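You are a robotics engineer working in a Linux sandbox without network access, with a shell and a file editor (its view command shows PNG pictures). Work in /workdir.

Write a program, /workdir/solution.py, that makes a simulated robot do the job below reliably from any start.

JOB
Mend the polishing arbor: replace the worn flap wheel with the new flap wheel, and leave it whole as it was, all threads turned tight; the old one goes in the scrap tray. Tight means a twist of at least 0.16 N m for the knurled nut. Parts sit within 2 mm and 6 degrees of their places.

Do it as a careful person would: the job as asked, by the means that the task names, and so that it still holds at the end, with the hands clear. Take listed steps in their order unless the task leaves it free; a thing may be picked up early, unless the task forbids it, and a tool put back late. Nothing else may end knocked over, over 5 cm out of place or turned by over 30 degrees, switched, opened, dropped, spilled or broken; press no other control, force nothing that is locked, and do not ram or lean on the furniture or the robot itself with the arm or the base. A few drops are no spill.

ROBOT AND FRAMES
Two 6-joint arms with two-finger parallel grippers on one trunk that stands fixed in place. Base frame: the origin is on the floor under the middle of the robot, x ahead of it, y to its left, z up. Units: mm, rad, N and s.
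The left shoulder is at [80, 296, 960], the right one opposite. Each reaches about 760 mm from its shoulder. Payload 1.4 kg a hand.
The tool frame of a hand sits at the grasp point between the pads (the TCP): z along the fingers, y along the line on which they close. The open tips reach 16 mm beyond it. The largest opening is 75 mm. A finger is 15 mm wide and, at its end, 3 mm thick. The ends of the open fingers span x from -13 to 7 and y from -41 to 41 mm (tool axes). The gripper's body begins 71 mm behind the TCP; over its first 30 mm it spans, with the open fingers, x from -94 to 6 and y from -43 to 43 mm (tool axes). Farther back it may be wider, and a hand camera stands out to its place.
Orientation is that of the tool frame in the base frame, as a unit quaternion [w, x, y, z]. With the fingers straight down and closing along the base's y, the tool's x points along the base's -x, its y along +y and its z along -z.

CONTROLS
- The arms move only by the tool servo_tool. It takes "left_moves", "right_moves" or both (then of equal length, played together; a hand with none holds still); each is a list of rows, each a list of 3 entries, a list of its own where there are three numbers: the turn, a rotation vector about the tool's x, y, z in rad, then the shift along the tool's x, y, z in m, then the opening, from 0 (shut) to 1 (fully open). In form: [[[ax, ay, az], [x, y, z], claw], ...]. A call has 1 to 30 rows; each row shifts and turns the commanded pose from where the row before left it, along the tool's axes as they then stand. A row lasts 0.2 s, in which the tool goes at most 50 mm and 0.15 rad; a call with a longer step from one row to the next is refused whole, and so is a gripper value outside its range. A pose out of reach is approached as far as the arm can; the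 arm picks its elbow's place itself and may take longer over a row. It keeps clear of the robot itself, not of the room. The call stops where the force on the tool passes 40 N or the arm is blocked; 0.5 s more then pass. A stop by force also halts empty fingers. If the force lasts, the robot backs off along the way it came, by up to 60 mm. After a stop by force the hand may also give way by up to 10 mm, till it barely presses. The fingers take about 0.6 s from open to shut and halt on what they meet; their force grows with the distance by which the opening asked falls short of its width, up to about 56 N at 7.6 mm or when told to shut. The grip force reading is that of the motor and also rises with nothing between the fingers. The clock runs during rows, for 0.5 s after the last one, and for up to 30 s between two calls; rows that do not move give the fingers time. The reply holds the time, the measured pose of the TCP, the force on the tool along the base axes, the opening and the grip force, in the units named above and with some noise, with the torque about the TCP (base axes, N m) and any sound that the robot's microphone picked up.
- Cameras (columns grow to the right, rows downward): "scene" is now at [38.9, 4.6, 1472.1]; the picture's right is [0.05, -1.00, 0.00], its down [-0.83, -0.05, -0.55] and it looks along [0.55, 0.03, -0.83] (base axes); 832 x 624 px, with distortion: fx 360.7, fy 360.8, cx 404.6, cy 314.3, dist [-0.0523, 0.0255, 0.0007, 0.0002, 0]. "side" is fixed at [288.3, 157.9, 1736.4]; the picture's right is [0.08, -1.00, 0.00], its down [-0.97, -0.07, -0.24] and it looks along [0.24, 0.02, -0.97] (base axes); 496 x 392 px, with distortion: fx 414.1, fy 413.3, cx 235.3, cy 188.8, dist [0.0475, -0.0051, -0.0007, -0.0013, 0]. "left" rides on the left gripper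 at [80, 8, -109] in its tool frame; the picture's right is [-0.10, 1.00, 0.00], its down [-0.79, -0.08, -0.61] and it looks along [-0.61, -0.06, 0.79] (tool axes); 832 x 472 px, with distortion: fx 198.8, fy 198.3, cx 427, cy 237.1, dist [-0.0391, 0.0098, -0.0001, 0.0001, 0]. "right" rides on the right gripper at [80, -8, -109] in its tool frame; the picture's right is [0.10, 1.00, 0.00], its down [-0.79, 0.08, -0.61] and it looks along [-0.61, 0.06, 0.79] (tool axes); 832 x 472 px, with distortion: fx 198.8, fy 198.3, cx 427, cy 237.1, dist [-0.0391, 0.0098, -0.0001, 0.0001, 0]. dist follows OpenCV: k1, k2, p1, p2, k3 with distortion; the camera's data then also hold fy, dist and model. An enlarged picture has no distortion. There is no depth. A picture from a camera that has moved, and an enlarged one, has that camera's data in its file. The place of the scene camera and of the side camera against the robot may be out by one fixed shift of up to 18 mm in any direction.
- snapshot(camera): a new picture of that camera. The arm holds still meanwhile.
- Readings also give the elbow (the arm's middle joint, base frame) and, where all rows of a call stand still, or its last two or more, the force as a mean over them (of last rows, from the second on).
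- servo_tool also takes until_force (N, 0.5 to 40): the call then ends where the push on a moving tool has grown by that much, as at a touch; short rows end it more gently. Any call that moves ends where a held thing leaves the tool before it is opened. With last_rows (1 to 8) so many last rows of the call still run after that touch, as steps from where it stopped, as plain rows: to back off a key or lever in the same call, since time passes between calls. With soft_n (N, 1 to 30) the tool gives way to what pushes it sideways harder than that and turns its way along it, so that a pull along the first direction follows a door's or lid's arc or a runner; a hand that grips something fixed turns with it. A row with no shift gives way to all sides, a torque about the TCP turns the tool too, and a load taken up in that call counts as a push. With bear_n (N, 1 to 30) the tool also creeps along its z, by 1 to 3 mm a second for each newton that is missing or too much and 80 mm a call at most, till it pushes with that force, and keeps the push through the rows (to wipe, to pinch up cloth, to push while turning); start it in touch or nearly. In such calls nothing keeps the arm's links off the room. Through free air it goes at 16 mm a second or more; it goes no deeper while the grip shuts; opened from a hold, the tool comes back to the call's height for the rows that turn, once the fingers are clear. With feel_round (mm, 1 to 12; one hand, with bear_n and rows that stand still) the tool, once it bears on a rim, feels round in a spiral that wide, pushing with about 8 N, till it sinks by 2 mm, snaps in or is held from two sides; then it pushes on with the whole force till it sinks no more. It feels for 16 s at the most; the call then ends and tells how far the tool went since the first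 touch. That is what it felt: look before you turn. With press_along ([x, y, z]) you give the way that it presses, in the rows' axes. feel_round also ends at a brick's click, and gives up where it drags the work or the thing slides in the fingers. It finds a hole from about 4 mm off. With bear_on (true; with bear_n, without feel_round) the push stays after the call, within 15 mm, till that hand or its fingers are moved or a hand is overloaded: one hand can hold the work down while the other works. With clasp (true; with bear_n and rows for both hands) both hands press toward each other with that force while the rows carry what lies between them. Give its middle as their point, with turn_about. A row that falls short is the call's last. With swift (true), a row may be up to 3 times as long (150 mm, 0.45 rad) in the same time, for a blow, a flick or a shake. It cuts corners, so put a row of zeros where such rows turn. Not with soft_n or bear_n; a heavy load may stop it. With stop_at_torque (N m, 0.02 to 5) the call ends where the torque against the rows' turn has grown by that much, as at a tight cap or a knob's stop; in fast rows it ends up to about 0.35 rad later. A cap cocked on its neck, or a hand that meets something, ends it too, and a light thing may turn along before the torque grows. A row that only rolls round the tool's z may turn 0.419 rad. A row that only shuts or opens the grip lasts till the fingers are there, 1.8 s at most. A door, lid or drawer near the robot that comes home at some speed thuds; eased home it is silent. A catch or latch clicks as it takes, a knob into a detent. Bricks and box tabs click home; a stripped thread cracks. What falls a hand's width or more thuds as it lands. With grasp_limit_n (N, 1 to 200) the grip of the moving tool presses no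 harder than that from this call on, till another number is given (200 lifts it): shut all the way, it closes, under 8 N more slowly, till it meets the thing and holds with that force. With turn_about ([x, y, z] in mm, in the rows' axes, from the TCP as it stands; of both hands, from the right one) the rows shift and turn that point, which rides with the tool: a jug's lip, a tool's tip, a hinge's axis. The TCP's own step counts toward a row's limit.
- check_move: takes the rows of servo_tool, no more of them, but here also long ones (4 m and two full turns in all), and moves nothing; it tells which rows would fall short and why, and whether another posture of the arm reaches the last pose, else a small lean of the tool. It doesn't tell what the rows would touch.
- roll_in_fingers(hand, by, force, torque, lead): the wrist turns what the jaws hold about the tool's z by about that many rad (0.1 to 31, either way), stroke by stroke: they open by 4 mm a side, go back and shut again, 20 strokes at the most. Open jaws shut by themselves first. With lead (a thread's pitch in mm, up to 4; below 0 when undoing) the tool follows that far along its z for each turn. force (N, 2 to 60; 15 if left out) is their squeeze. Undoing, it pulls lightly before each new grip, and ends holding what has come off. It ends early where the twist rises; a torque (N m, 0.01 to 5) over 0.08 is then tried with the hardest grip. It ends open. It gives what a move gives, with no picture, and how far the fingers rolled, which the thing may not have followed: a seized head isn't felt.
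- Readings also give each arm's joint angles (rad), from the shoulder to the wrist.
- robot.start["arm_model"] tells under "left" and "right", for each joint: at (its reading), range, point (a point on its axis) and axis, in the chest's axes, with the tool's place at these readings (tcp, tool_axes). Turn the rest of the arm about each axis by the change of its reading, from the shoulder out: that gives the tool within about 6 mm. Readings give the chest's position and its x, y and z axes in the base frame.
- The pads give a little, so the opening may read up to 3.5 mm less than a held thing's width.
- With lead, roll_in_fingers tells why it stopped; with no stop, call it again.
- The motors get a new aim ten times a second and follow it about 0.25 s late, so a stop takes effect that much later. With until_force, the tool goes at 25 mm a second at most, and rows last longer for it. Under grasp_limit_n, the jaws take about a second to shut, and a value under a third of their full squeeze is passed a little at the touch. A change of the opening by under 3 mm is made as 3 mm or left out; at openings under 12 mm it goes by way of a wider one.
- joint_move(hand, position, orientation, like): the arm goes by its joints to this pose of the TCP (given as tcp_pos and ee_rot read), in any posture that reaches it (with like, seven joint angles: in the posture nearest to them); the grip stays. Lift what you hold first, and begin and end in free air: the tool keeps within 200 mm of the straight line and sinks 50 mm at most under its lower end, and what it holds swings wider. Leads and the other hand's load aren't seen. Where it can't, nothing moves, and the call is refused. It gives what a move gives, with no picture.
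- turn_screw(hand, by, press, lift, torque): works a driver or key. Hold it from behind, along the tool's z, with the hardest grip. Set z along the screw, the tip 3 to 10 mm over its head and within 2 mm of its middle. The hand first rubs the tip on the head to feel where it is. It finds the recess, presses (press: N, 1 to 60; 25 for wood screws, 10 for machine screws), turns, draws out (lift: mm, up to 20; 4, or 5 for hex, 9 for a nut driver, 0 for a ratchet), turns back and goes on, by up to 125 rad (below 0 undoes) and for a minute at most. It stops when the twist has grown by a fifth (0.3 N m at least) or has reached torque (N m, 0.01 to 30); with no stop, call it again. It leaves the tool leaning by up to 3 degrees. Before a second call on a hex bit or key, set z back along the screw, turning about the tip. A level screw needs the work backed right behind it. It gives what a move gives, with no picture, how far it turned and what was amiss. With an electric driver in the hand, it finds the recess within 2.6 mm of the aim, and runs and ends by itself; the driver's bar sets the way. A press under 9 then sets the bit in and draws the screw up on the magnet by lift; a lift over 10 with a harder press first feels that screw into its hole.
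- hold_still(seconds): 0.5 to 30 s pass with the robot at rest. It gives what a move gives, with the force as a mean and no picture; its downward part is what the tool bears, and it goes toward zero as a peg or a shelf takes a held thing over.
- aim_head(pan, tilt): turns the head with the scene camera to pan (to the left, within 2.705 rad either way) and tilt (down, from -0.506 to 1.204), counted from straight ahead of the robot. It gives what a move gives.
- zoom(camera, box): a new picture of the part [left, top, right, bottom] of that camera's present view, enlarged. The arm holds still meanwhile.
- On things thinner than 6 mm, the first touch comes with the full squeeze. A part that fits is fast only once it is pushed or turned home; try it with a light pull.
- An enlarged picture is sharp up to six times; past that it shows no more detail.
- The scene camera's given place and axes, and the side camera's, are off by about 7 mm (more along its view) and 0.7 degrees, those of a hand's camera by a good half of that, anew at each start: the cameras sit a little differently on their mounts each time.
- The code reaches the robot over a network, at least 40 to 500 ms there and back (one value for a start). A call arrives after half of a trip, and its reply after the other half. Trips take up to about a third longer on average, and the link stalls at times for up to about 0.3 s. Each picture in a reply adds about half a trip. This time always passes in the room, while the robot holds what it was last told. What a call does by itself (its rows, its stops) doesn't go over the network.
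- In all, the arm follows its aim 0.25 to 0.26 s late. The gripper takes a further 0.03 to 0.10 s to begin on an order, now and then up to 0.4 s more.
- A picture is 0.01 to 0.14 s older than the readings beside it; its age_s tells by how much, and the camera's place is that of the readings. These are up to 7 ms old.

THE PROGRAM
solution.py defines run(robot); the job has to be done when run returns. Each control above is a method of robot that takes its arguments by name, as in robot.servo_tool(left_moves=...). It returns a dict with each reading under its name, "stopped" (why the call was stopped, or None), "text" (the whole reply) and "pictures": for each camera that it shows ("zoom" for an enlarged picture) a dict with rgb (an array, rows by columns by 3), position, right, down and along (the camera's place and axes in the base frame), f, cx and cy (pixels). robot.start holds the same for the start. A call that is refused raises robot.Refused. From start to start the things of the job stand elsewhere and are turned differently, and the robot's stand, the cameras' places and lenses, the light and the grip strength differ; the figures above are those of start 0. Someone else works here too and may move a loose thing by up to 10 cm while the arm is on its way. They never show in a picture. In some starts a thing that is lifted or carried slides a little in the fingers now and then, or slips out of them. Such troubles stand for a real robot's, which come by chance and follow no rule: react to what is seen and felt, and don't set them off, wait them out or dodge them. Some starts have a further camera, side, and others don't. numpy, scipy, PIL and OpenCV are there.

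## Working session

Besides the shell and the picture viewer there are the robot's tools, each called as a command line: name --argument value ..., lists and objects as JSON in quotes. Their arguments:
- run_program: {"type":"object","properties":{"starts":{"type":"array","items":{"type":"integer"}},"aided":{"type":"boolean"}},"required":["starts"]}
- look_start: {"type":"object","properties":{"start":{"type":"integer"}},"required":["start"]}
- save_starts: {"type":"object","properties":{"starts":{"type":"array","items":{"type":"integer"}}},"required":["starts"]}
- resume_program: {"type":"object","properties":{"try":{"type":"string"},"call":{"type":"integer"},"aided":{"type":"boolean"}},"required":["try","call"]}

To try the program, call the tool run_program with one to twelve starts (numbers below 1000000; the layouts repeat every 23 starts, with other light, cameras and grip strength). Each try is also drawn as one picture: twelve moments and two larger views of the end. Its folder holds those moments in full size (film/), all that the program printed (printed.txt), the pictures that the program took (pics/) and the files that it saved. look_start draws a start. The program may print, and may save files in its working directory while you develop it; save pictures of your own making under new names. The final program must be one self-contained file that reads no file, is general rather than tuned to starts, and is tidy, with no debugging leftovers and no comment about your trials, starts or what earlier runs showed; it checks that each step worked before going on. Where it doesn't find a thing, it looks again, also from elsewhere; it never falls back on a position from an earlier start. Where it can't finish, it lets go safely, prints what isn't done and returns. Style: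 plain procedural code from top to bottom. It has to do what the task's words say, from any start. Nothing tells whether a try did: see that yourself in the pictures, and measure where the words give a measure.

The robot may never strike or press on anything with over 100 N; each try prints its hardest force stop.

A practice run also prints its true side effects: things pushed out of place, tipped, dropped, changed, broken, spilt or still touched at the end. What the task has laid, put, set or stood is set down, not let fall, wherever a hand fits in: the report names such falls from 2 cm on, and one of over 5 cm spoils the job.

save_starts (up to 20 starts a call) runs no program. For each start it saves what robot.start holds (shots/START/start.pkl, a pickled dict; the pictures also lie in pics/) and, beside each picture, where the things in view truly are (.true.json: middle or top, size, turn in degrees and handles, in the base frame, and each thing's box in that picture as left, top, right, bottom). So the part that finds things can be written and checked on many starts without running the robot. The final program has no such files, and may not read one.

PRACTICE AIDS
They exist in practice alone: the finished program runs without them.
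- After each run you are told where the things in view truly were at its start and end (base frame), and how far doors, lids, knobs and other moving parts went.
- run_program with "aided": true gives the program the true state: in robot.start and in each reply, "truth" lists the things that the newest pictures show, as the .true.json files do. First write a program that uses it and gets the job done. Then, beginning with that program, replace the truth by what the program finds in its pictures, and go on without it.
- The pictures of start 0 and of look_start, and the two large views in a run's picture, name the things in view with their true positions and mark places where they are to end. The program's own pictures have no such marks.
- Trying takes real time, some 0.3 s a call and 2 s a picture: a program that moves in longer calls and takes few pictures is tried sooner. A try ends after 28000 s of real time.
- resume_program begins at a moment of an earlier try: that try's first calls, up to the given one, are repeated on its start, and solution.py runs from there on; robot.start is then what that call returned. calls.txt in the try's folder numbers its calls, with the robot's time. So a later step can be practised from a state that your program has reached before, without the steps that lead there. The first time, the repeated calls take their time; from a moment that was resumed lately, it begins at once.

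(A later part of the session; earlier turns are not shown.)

View /workdir/runs/047_start259/film.png

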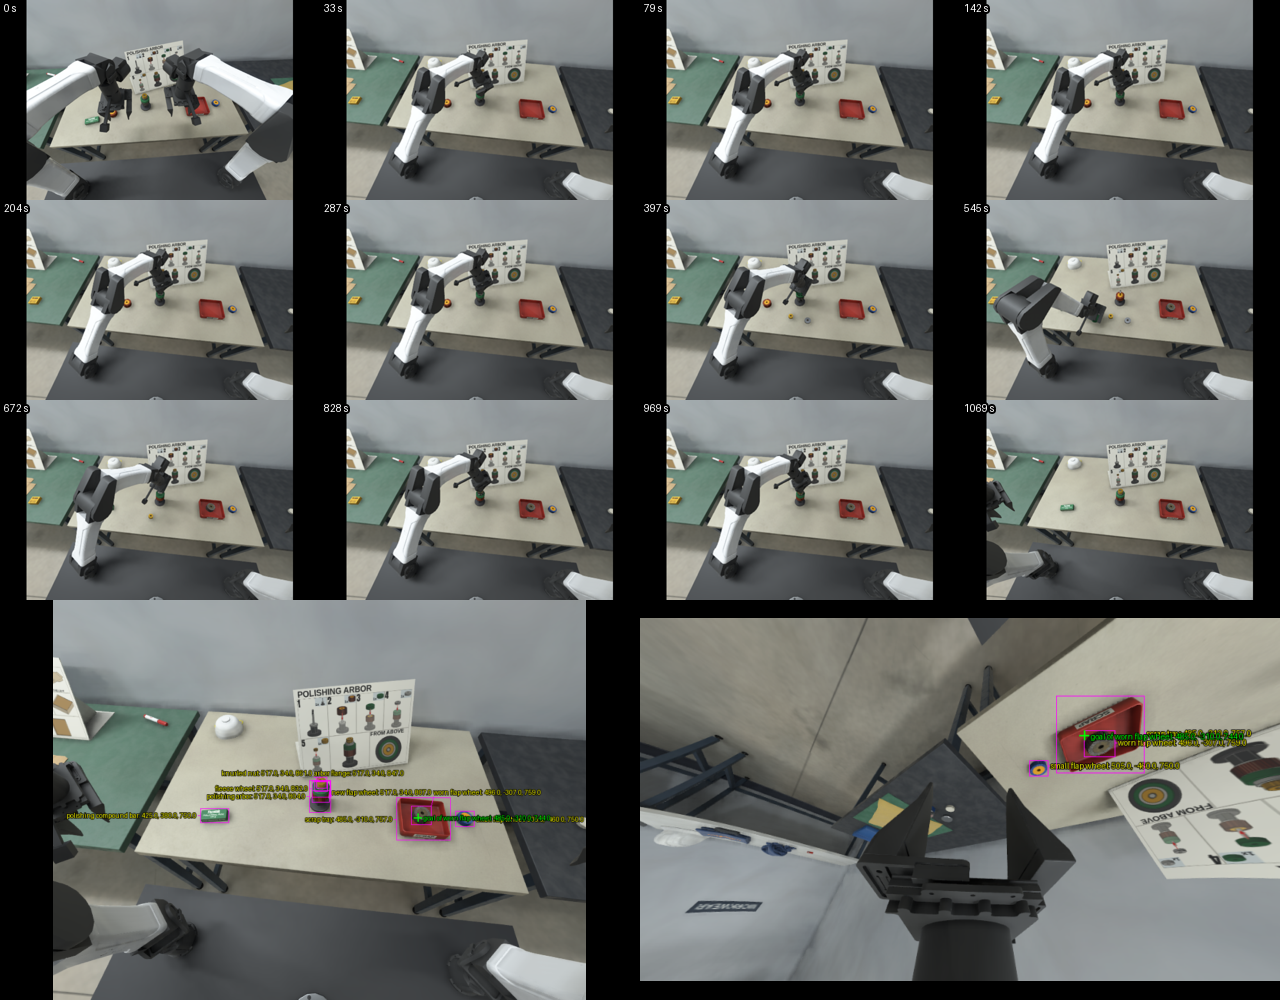

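View /workdir/runs/047_start264/film.png

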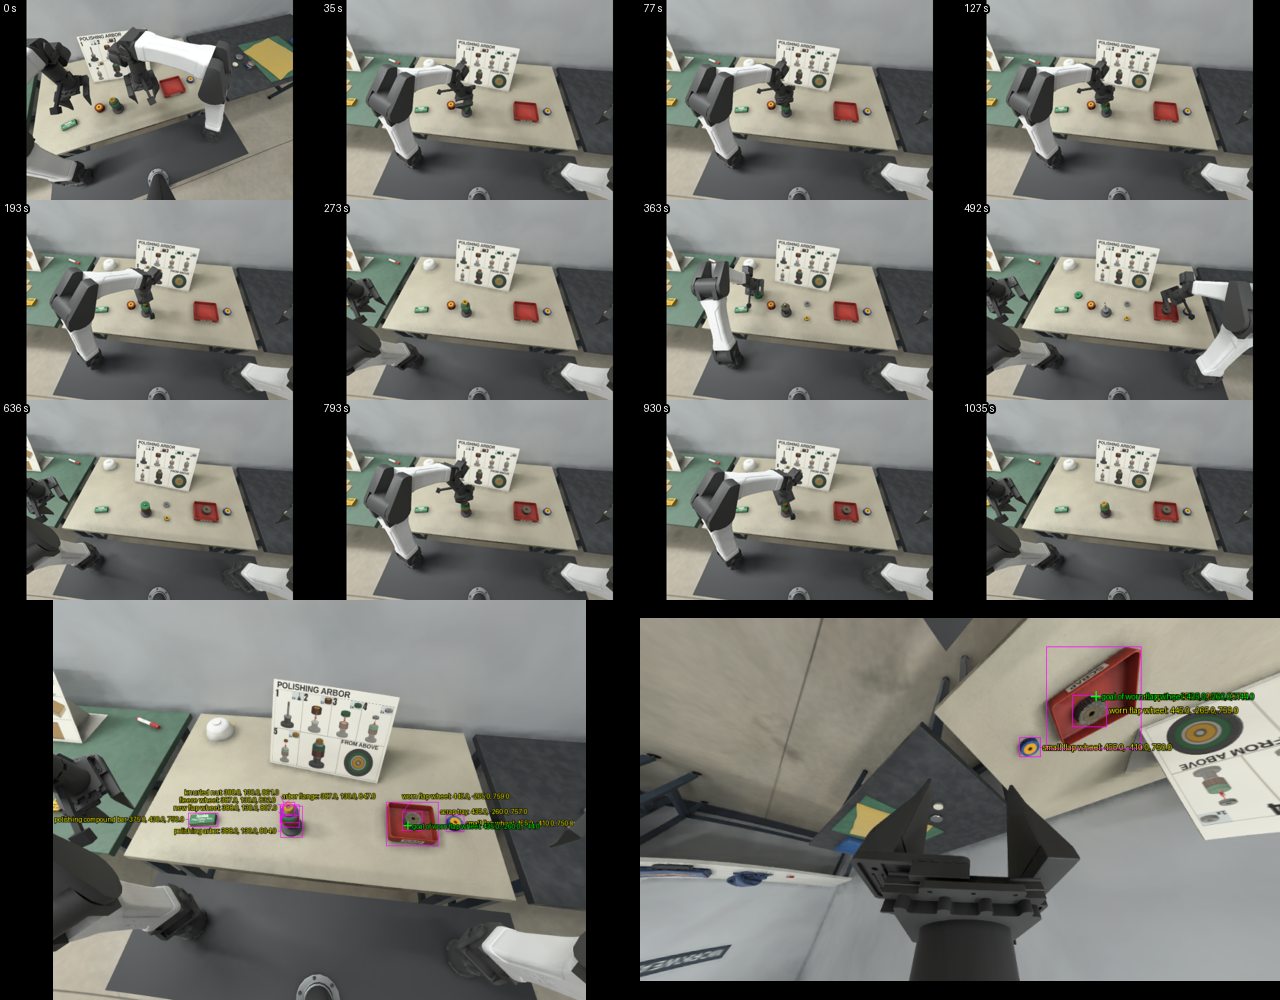

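```bash
cd /workdir && sed -n 1117,1182p solution.py; sed -n 1313,1394p solution.py; sed -n 1442,1630p solution.py
```

```text
def see_held(hand):
    """Find how the held part sits in the fingers, in which it may have slid down or swung."""
    name, (here, facing), (foot, axis) = hand['held'][0], pose_of(hand), held_pose(hand)
    part = PARTS[name]
    view = hand_view(hand, box_of(part, foot, axis), 25, 3.5)
    if name == 'worn wheel':
        view = shrunk(view, 3)      # which evens out its ragged flaps
    fits = []
    for doubt, slide, swing in sorted((1.2 * a + abs(b), 12 * a, 0.13 * b) for a in range(3) for b in range(3, -4, -1)):
        rot = turn(facing[:, 1] * swing)
        found = fit_model(view, part, here + rot @ (foot - here) - slide * UP, rot @ axis, 9, 7, 0.08)
        found = fit_model(view, part, *found[:2], 0, 4, 0.08)
        share = (found[2] + all_round(view, part, *found[:2])) / 2
        fits.append((*found[:2], share - 0.015 * doubt))
        if share > 0.7:
            break
    foot, axis, share = max(fits, key=lambda found: found[2])
    if share > 0.36:
        hand['held'] = name, facing.T @ (foot - here), facing.T @ axis


# ---------------------------------------------------------------- on the table and in the tray

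def shut(hand, name):
    """Shut the fingers and check by their width that they have a part."""
    play(hand, [0.0])
    if not grips(hand, name):
        if name in S['on'] and hand['width'] > PARTS[name]['width']:
            # They have met the wider part below, so they reach lower than their picture showed.
            hand['shift'] = hand['shift'] - 2 * UP @ pose_of(hand)[1]
        raise Slip('the fingers missed the %s' % name)


def shut_on(hand, name, foot, axis=UP):
    """Grip a part in order to carry it."""
    shut(hand, name)
    here, facing = pose_of(hand)
    hand['held'] = name, facing.T @ (foot - here) * [1, 0, 1], facing.T @ axis
    see_held(hand)


def pick_up(hand, name, lean):
    """Take a part that stands on the table or in the tray."""
    part, foot = lying_model(name), S['lying'][name]
    play(hand, [1.0])
    travel(hand, grasp_pose(foot, HOVER + 8, *lean))
    find_fingers(hand)
    foot = locate(hand, part, foot, False, 0.8 * part['crisp'])[0]
    for _ in range(3):
        pose = grasp_pose(foot, part['tips'], *lean)
        if room(hand, pose, posts(name)) < 0 or not in_reach(hand, raised(pose, HOVER), 0.35):
            break
        glide(hand, grasp_pose(foot, part['height'] + 10, *lean))
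        before, foot = foot, locate(hand, part, foot, False, 0.8 * part['crisp'])[0]
        if np.linalg.norm(foot - before) < 6:
            settle(hand, grasp_pose(foot, part['tips'] - 1.5, *lean), 2)
            shut_on(hand, name, foot)
            del S['lying'][name]
            glide(hand, raised(pose_of(hand), HOVER))
            return
    raise Slip('the %s does not lie as it seemed' % name)


def pick_tipped(name):
def seat_of(name):
    return PARTS[name]['seat'] + (S['rise'] - S['seated'] if name == 'nut' else 0)


def take_off(hand, name):
    """Take the top part off the shaft."""
    meet_arbor(hand)
    glide(hand, arbor_pose(SHAFT + 20), arbor_pose(seat_of(name) + PARTS[name]['height'] + 5))
    see_arbor(hand)
    settle(hand, arbor_pose(seat_of(name) + PARTS[name]['tips']))
    shut_on(hand, name, S['arbor'] + seat_of(name) * UP)
    low = pose_of(hand)
    glide(hand, raised(low, 9), step=4)
    if hand['read'][0][2] - low[0][2] < 4:
        S['threaded'] = name == 'nut'
        let_go(hand, 1.0)
        raise Slip('the %s does not lift' % name)
    S['on'].remove(name)
    lift = SHAFT + 14 - seat_of(name)
    for _ in range(3):
        glide(hand, raised(low, lift), step=7)
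        see_held(hand)
        clear = held_pose(hand)[0][2] - S['arbor'][2] - SHAFT
        if clear > 6:
            return
        lift += 14 - clear
    raise Slip('the %s does not come clear of the shaft' % name)


def thread_on(hand, over):
    """Bring the held part onto the tip of the shaft; over(height) is the pose that has its foot so high on it."""
    name = hand['held'][0]
    travel(hand, over(SHAFT + 20))
    see_arbor(hand, sure=False)
    for nudge in np.outer([0, 0, -2, 2, -4, 4], turn(S['yaw'] * UP)[:, 0]):
        for _ in range(4):
            see_held(hand)
            settle(hand, over(SHAFT + 6, nudge), 0.7, 2.5)
            see_arbor(hand)
            miss = held_pose(hand)[0] - S['arbor'] - nudge
            if np.hypot(*miss[:2]) < 1.0:
                break
        ease(hand, over(SHAFT - 8, nudge), 1.5)
        see_arbor(hand)
        see_held(hand)
        miss = held_pose(hand)[0] - S['arbor']
        if miss[2] < SHAFT - 3 and np.hypot(*(miss - nudge / 2)[:2]) < 4:
            return
        glide(hand, over(SHAFT + 8, nudge))
    raise Slip('the %s does not go onto the shaft' % name)


def put_on(hand):
    """Set the held part on its seat; False where the hand does not get there as it holds it."""
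    name = hand['held'][0]
    plan_strokes(hand)
    hand['skew'], S['rise'] = S['skew'], S['seated'] + THREAD

    def over(height, nudge=0):
        return holding_pose(hand, S['arbor'] + height * UP + nudge, S['yaw'] + S['side'], np.pi)
    if not (in_reach(hand, over(SHAFT + 20), 0.75) and in_reach(hand, over(seat_of(name)), 0.75)):
        return False
    thread_on(hand, over)
    seat = seat_of(name)
    if seat < SHAFT - 15:
        glide(hand, over(seat + 4), step=7)
        for depth in (3, 9, 15):
            ease(hand, over(seat - depth))
            if held_pose(hand)[0][2] < S['arbor'][2] + seat + 3:
                break
    if held_pose(hand)[0][2] > S['arbor'][2] + seat + 8:
        raise Slip('the %s sticks on the shaft' % name)
    let_go(hand, 1.0)
    S['on'].append(name)
    glide(hand, raised(pose_of(hand), SHAFT + 15 - seat))
    see_arbor(hand)
    return True


# ---------------------------------------------------------------- the nut

def swing_to(hand, goal, pose_at, force=0.0, before=(), step=0.13):
def undo_nut(hand):
    """Turn the nut till it has risen by the length of its thread, and a good turn more."""
    rise = gauge_strokes(hand, (1, 0, -1))
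    seated, spare = S.setdefault('seated', rise), 0.0
    for _ in range(70):
        pose_at = start_stroke(hand)
        stroke(hand, S['swing'], pose_at, 24 if S['rise'] - seated < 0.6 else 7)
        spare += 2 * S['swing'] * (S['rise'] - seated > THREAD - 1.6)
        S['rise'] = min(S['rise'] + 0.24 * 2 * S['swing'], THREAD + 1)
        swing_back(hand, 0.0 if spare > 7.5 else -S['swing'], pose_at)
        if spare > 7.5:
            S['threaded'] = False
            survey(trusted=True)
            return
    raise Trouble('the nut does not come undone')


def screw_nut(hand):
    """Run the nut down, and turn it on in short steps till the wrist feels it tight.

    False where it has slid down the shaft, as it does when it is upside down."""
    gauge_strokes(hand, (-1, 0, 1))
    twists, dragged = [0.0] * 3, 0.0
    for _ in range(70):
        if not S['threaded'] and S['rise'] - S['seated'] < 2:
            return False
        S['threaded'] |= S['rise'] - S['seated'] < THREAD - 2
        pose_at = start_stroke(hand)
        if S['rise'] - S['seated'] > 1.3:
            stroke(hand, -S['swing'], pose_at, 7)
            S['friction'].append(hand['moment'][2])
        while S['angle'] > -S['swing']:
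            step = np.interp(twists[-1], [0.06, 0.12, TIGHT], [0.25, 0.12, 0.05])
            stroke(hand, max(S['angle'] - step, -S['swing']), pose_at, 26 if max(twists[-3:]) > 0.12 else 20)
            twists.append(hand['moment'][2] - np.median(S['friction']))
            dragged += step * (twists[-1] > 0.14)
            twist = np.mean(twists[-3:])
            if twist > (TIGHT if dragged < 0.7 else 0.8 * TIGHT) or dragged > 1.4:
                swing_back(hand, S['angle'], pose_at)
                if twist < 0.75 * TIGHT or S['rise'] - S['seated'] > 1.3:
                    raise Trouble('the nut does not get tight')
                return True
        swing_back(hand, S['swing'], pose_at)
    raise Trouble('the nut does not run down its thread')


# ---------------------------------------------------------------- the job

def recover(name):
    """Get the hands clear, and find everything anew."""
    for hand in S['hands']:
        if hand['held'] and grips(hand, name):
            hand['claw'] = 0.0
            S['lying'].pop(name, None)
        elif not hand['resting']:
            hand['held'] = None
            let_go(hand, 1.0)
    stood = None if name in S['tipped'] else S['lying'].get(name)
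    survey(None if any(hand['held'] for hand in S['hands']) else name)
    # A part that has not moved, and yet could not be taken, may lean on something.
    if stood is not None and name in S['lying'] and np.linalg.norm(S['lying'][name] - stood) < 15:
        S['tipped'].setdefault(name, UP)


def fetch(name, taker, least):
    """Take a part from where it is; if it can be, with the hand and the tilt that are needed where it is to go."""
    left = S['hands'][0]
    if name in S['on']:
        if name == 'nut' and S['threaded']:
            undo_nut(left)
        take_off(left, name)
        return left
    foot = S['lying'][name]
    for hand, tilt, widest in [(taker, least, 1.2), *product(nearest_hands(foot), [0], [1.2]),
                               *product(nearest_hands(foot), [0], [2.0])]:
        lean = lean_to_pick(hand, name, foot, tilt, widest=widest)
        if lean:
            pick_up(hand, name, lean)
            return hand
    raise Crowded('the %s is out of reach' % name)


def turn_over(hand):
    """Take the nut off again and lay it on its side, such that standing it up turns it over."""
    take_off(hand, 'nut')
    park(hand, hand, 0.7)
    hand = fetch('nut', hand, 0.7)
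    name, foot, axis = hand['held']
    hand['held'] = name, foot + PARTS[name]['height'] * axis, -axis
    park(hand, hand, 0)


def tray_hand(name):
    """The hand that best gets down into the tray, and the tilt that it needs there."""
    for hand, strain, floor in product(nearest_hands(S['tray'][:3]), (False, True), tray_spots()):
        lean = lean_to_pick(hand, name, floor, TILTS[0], strain)
        if lean:
            return hand, lean[1]
    raise Trouble('the tray is out of reach')


def arrived(name, goal):
    """Whether a part is known to be where it is to go."""
    if goal == 'arbor' or name not in S['lying']:
        return goal == 'arbor' and name in S['on']
    if goal == 'tray':
        return in_tray(S['lying'][name])
    return name not in S['tipped'] and (goal == 'table' or np.linalg.norm(S['lying'][name] - S['former']) > 30)


def make_room(name):
    """Move the nearest other part aside; False if there is none near."""
    near = sorted((np.linalg.norm(foot - S['lying'][name]), other) for other, foot in S['lying'].items()
                  if other != name and not in_tray(foot))
    if not near or near[0][0] > 110:
        return False
    S['former'] = S['lying'][near[0][1]]
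    bring(near[0][1], 'side')
    return True


def bring(name, goal):
    """Bring a part to the table, the side, the tray or the arbor, by way of the table where one grip does not do."""
    amiss = False
    for S['side'] in (0, 0, 0, 0.3, -0.3) * 3:
        try:
            if amiss:
                recover(name)
                amiss = False
            if arrived(name, goal):
                if (name, goal) != ('nut', 'arbor') or screw_nut(S['hands'][0]):
                    return
                turn_over(S['hands'][0])
            taker, least = tray_hand(name) if goal == 'tray' else (S['hands'][0], S.get('tilt', 0))
            if name in S['tipped']:
                park(pick_tipped(name), taker, least)
                continue
            hand = next((hand for hand in S['hands'] if hand['held']), None) or fetch(name, taker, least)
            see_held(hand)
            if not (put_in_tray(hand) if goal == 'tray' else goal == 'arbor' and hand is taker and put_on(hand)):
                park(hand, taker, least)
        except Slip:
            amiss = True
        except Crowded:
            if goal == 'side' or not make_room(name):
                raise
    raise Trouble('the %s does not get to the %s' % (name, goal))


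def stand_down():
    """Set down what is held, open the hands and take them clear, each as far as that can be done."""
    for hand in S['hands']:
        for S['side'] in (0, 0.3, -0.3):
            with suppress(Slip, Trouble, S['robot'].Refused):
                if hand['held'] and grips(hand, hand['held'][0]):
                    park(hand, hand, 0)
        with suppress(Slip, Trouble, S['robot'].Refused):
            if not (hand['held'] and grips(hand, hand['held'][0])):
                hand['held'] = None
                let_go(hand, 1.0)
            rest(hand)


def run(robot):
    S.clear()
    S.update(robot=robot,
             on=['worn wheel', 'fleece wheel', 'flange', 'nut'],    # what is on the arbor, from below
             lying={}, tipped={},                                   # the places of loose parts; axes of those that lean
             arbor=np.zeros(3), tray=None,                          # their places, once seen
             threaded=True, rise=0.0,                               # the nut, and its height over its seat
             friction=[0.06],                                       # torques that the wrist read on a loose nut
             offset=np.zeros(3), skew=np.eye(3),                    # errors of the head's camera and of the left hand
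             side=0)                                                # swing of the approach, varied after a failure
    steps = [('nut', 'table'), ('flange', 'table'), ('fleece wheel', 'table'), ('worn wheel', 'tray'),
             ('new wheel', 'arbor'), ('fleece wheel', 'arbor'), ('flange', 'arbor'), ('nut', 'arbor')]
    S['hands'] = new_hand('left'), new_hand('right')
    try:
        survey('new wheel')
        while steps:
            bring(*steps[0])
            del steps[0]
        steps = [('worn wheel', 'tray')]
        survey('worn wheel')
        bring(*steps[0])
        for hand in S['hands']:
            rest(hand)
    except (Slip, Trouble, robot.Refused) as trouble:
        stand_down()
        print('Stopped: %s. Not done: %s.' % (trouble, ', '.join('%s to the %s' % step for step in steps)))
```

```bash
cd /workdir && for p in "259 352" "261 150" "263 240" "264 192" "264 346" "265 287"; do set -- $p; echo "== $1 @ $2"; sed -n "$(( $2 - 16 )),$(( $2 + 2 ))p" runs/047_start$1/calls.txt | tr '\n' ';' | cut -c1-700; echo; done; ls runs/047_start259/pics | head -12; ls runs/047_start259/pics | wc -l; ls runs/047_start259/pics | tail -4
```

```text
== 259 @ 352
336 585.9 s zoom;337 586.1 s zoom;338 587.8 s servo_tool;339 588.0 s zoom;340 588.2 s zoom;341 589.7 s servo_tool;342 591.5 s servo_tool;343 591.6 s zoom;344 593.5 s servo_tool;345 593.6 s zoom;346 597.0 s servo_tool;347 598.1 s servo_tool;348 599.4 s servo_tool;349 600.2 s servo_tool;350 603.5 s servo_tool;351 604.4 s joint_move;352 605.6 s aim_head;353 605.7 s snapshot;354 606.1 s zoom;

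== 261 @ 150
134 310.9 s servo_tool;135 311.2 s zoom;136 314.7 s servo_tool;137 316.4 s servo_tool;138 319.8 s servo_tool;139 322.9 s servo_tool;140 323.1 s zoom;141 325.1 s servo_tool;142 328.6 s servo_tool;143 329.6 s joint_move;144 330.9 s aim_head;145 331.2 s snapshot;146 332.0 s zoom;147 332.7 s zoom;148 333.4 s zoom;149 334.1 s zoom;150 336.1 s aim_head;151 336.4 s snapshot;152 337.1 s zoom;

== 263 @ 240
224 397.9 s servo_tool;225 399.3 s servo_tool;226 400.3 s servo_tool;227 401.3 s servo_tool;228 402.9 s servo_tool;229 403.7 s servo_tool;230 405.2 s servo_tool;231 410.3 s servo_tool;232 411.1 s joint_move;233 416.3 s servo_tool;234 416.4 s zoom;235 417.4 s servo_tool;236 418.2 s servo_tool;237 419.8 s servo_tool;238 423.0 s servo_tool;239 423.8 s joint_move;240 424.9 s aim_head;241 424.9 s snapshot;242 425.2 s zoom;

== 264 @ 192
176 369.4 s servo_tool;177 369.7 s zoom;178 370.1 s zoom;179 372.9 s servo_tool;180 373.2 s zoom;181 375.2 s servo_tool;182 378.2 s servo_tool;183 379.9 s servo_tool;184 380.1 s zoom;185 383.6 s servo_tool;186 386.5 s servo_tool;187 387.7 s servo_tool;188 389.1 s servo_tool;189 390.3 s servo_tool;190 393.3 s servo_tool;191 394.3 s joint_move;192 395.6 s aim_head;193 395.8 s snapshot;194 396.4 s zoom;

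== 264 @ 346
330 613.8 s servo_tool;331 616.4 s servo_tool;332 616.7 s zoom;333 617.1 s zoom;334 618.7 s servo_tool;335 619.0 s zoom;336 619.4 s zoom;337 621.2 s servo_tool;338 623.1 s servo_tool;339 623.4 s zoom;340 625.9 s servo_tool;341 627.1 s servo_tool;342 628.5 s servo_tool;343 630.3 s servo_tool;344 633.9 s servo_tool;345 634.9 s joint_move;346 636.1 s aim_head;347 636.4 s snapshot;348 637.0 s zoom;

== 265 @ 287
271 475.3 s servo_tool;272 475.4 s zoom;273 476.6 s servo_tool;274 479.7 s servo_tool;275 479.8 s zoom;276 480.1 s zoom;277 480.3 s zoom;278 482.0 s servo_tool;279 482.1 s zoom;280 482.3 s zoom;281 483.1 s zoom;282 484.8 s servo_tool;283 485.6 s servo_tool;284 487.7 s servo_tool;285 490.0 s servo_tool;286 490.8 s joint_move;287 491.9 s aim_head;288 492.1 s snapshot;289 492.5 s zoom;

000_left.json
000_left.png
000_right.json
000_right.png
000_scene.json
000_scene.png
000_side.json
000_side.png
007_scene.json
007_scene.png
008_zoom.json
008_zoom.png
406
663_zoom.json
663_zoom.png
664_zoom.json
664_zoom.png
```

```bash
cd /workdir && cat > recov_sheet.py <<'EOF'
import glob, os, re
from PIL import Image, ImageDraw
cases=[(259,352),(261,144),(263,240),(264,192),(264,346),(265,287)]
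W,H=250,190
sheet=Image.new('RGB',(W*7,H*len(cases)),'white')
for r,(s,c) in enumerate(cases):
    d='runs/047_start%d'%s
    calls=[l.split() for l in open(d+'/calls.txt')]
    pc=[int(l[0]) for l in calls if l[-1] in('zoom','snapshot')]
    pics=sorted(p for p in glob.glob(d+'/pics/*.png') if not os.path.basename(p).startswith('000'))
    print(s,len(pc),len(pics))
    before=[i for i,k in enumerate(pc) if k<c][-5:]
    after=[i for i,k in enumerate(pc) if k>c][:2]
    for j,i in enumerate(before+after):
        im=Image.open(pics[i]).convert('RGB')
        if 'scene' in pics[i]:
            im=im.crop((180,160,700,480))
        im.thumbnail((W-4,H-4))
        sheet.paste(im,(j*W,r*H))
        ImageDraw.Draw(sheet).text((j*W+3,r*H+3),'%d c%d %s'%(s,pc[i],os.path.basename(pics[i])[:9]),fill='yellow')
sheet.save('recov047.png')
EOF
python3 recov_sheet.py; sed -n 955,1056p solution.py
```

```text
259 199 199
261 188 188
263 180 180
264 200 200
264 200 200
265 183 183
    if hand['resting']:
        return
    if hand['read'][0][2] < TABLE + SHAFT + 100:
        glide(hand, overhead(hand, pose_of(hand), TABLE + SHAFT + 85), step=28)
    glide(hand, *skirting(hand, [pose_of(hand), rest_pose(hand)], 42), step=45)
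    rebase(hand)
    hand['resting'] = True


# ---------------------------------------------------------------- surveying

def table_views():
    """Whole pictures of the table: from the head, turned three ways, then from each hand."""
    robot = S['robot']
    for pan in (0.1, 0.45, -0.3):
        robot.aim_head(pan=pan, tilt=1.0)
        view = make_view(robot.snapshot(camera='scene')['pictures']['scene'])
        yield toned(dict(view, camera='scene', at=view['at'] + S['offset']))
    for hand in S['hands']:
        glide(hand, rest_pose(hand, 1.0))
        height, width = hand['whole']['rgb'].shape[:2]
        view = make_view(robot.zoom(camera=hand['name'], box=[0, 0, width, height])['pictures']['zoom'])
        yield toned(dict(mounted(hand, view), camera=hand['name']))
        rest(hand)


def is_on_arbor(whole, name):
    """Whether a whole picture shows a part on its seat."""
    model, below = arbor_model(S['on'] + [name]), arbor_model(S['on'])
    view = closer(whole, box_of(model, S['arbor'], UP), 10)
    foot = fit_model(view, model, S['arbor'], UP, 8, 20)[0]
    like = likeness(view, dict(model, marks=model['marks'][len(below['marks']):]), foot[None, None])[0, 0]
    return like > 0.3


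def look_on_shaft(whole, name):
    """Note where a whole picture shows a part on the arbor: on its seat or askew on the tip."""
    seated = is_on_arbor(whole, name)
    askew = None if seated and name == 'nut' else spot_on_tip(whole, name)
    if askew and not (name == 'nut' and S['threaded']):
        S['lying'][name], S['tipped'][name] = askew
    elif seated or askew:
        S['on'].append(name)
    return bool(seated or askew)


def look_for(whole, name, tipped):
    """Note where a whole picture shows the tray or a part; False if it does not."""
    if name == 'tray':
        found = spot_tray(whole)
        S['tray'] = S['tray'] if found is None else found
    elif tipped and S['tray'] is not None:
        found = spot_tipped(whole, name, standing(name))
        if found is not None:
            S['lying'][name], S['tipped'][name] = found
    else:
        found = spot_part(whole, name, standing(name))
        # A part on its seat looks much like one on the table behind the arbor.
        behind = on_table(whole, S['arbor'] + PARTS[name]['seat'] * UP)
        if (name not in S['lying'] and name in next_on_arbor()
                and (found is None or np.linalg.norm(found - behind) < 30) and look_on_shaft(whole, name)):
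            return True
        if found is not None:
            S['lying'][name] = found
    return found is not None


def look_for_arbor(whole, lost, trusted):
    """Note where a whole picture shows the arbor, on which a lost part may be; False if it does not."""
    for names in [S['on']] + [S['on'] + [lost]] * (lost in next_on_arbor()):
        foot = spot_thing(whole, arbor_model(names), 0.33)
        if foot is not None:
            off = (S['arbor'] - foot) * [1, 1, 0]
            if trusted and whole['camera'] == 'scene' and np.linalg.norm(S['offset'] + off) < 45:
                S['offset'], whole['at'], foot = S['offset'] + off, whole['at'] + off, foot + off
            S['arbor'], S['bare'] = foot, bare_table(whole, foot)
            return True
    return False


def survey(lost=None, trusted=False):
    """Find the arbor, the tray, the loose parts, one that is lost, and the bare table.

    With trusted, the hand has just seen the arbor, which tells how far off the scene camera is."""
    for hand in S['hands']:
        rest(hand)
    S['on'], S['tipped'] = [name for name in S['on'] if name != lost], {}
    S['lying'].pop(lost, None)
    missing = ['arbor', 'tray', *S['lying']] + [lost] * bool(lost)
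    for tipped in (False, True):
        for whole in table_views():
            if 'arbor' not in missing or look_for_arbor(whole, lost, trusted):
                missing = [name for name in missing if name != 'arbor' and not look_for(whole, name, tipped)]
            if not missing:
                break
        # A part that something covers is looked for again when its turn comes.
        missing = [name for name in missing if name not in S['lying']]
        if not missing:
            return
    raise Trouble('not found: ' + ', '.join(missing))
```

View /workdir/recov047.png

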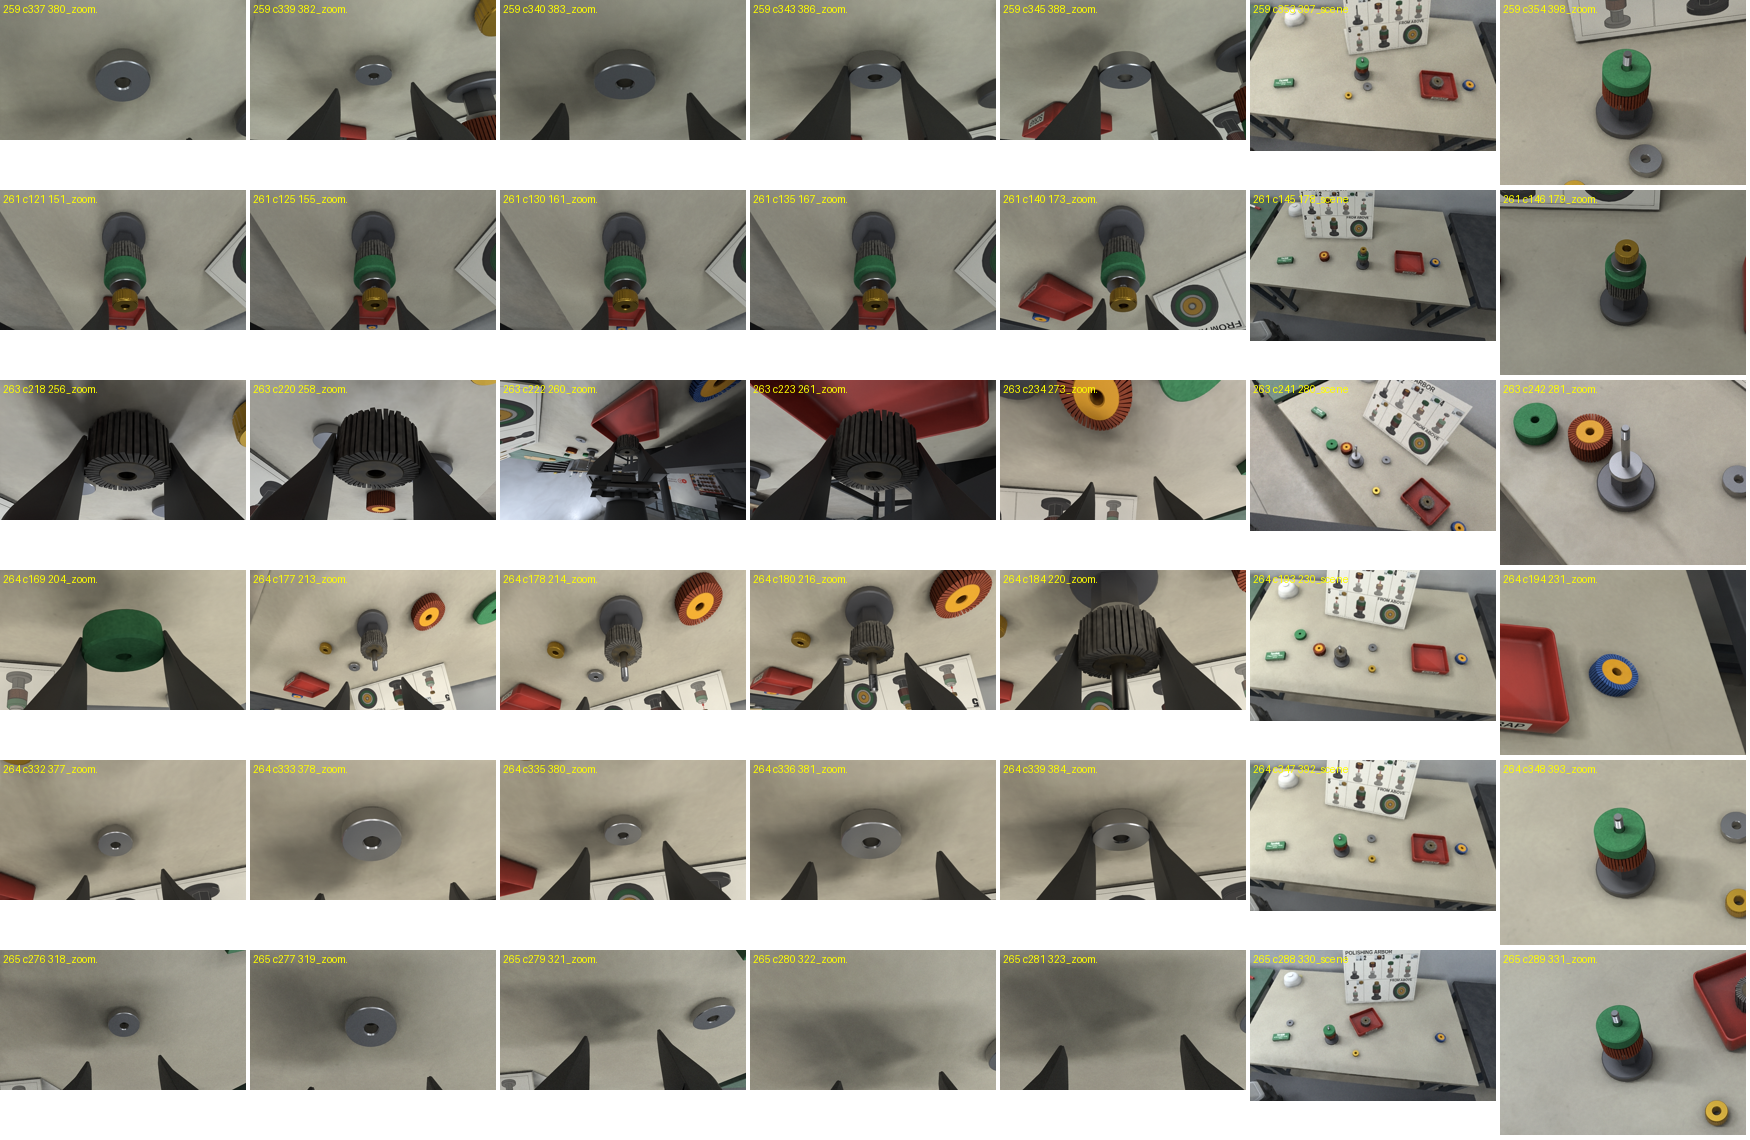

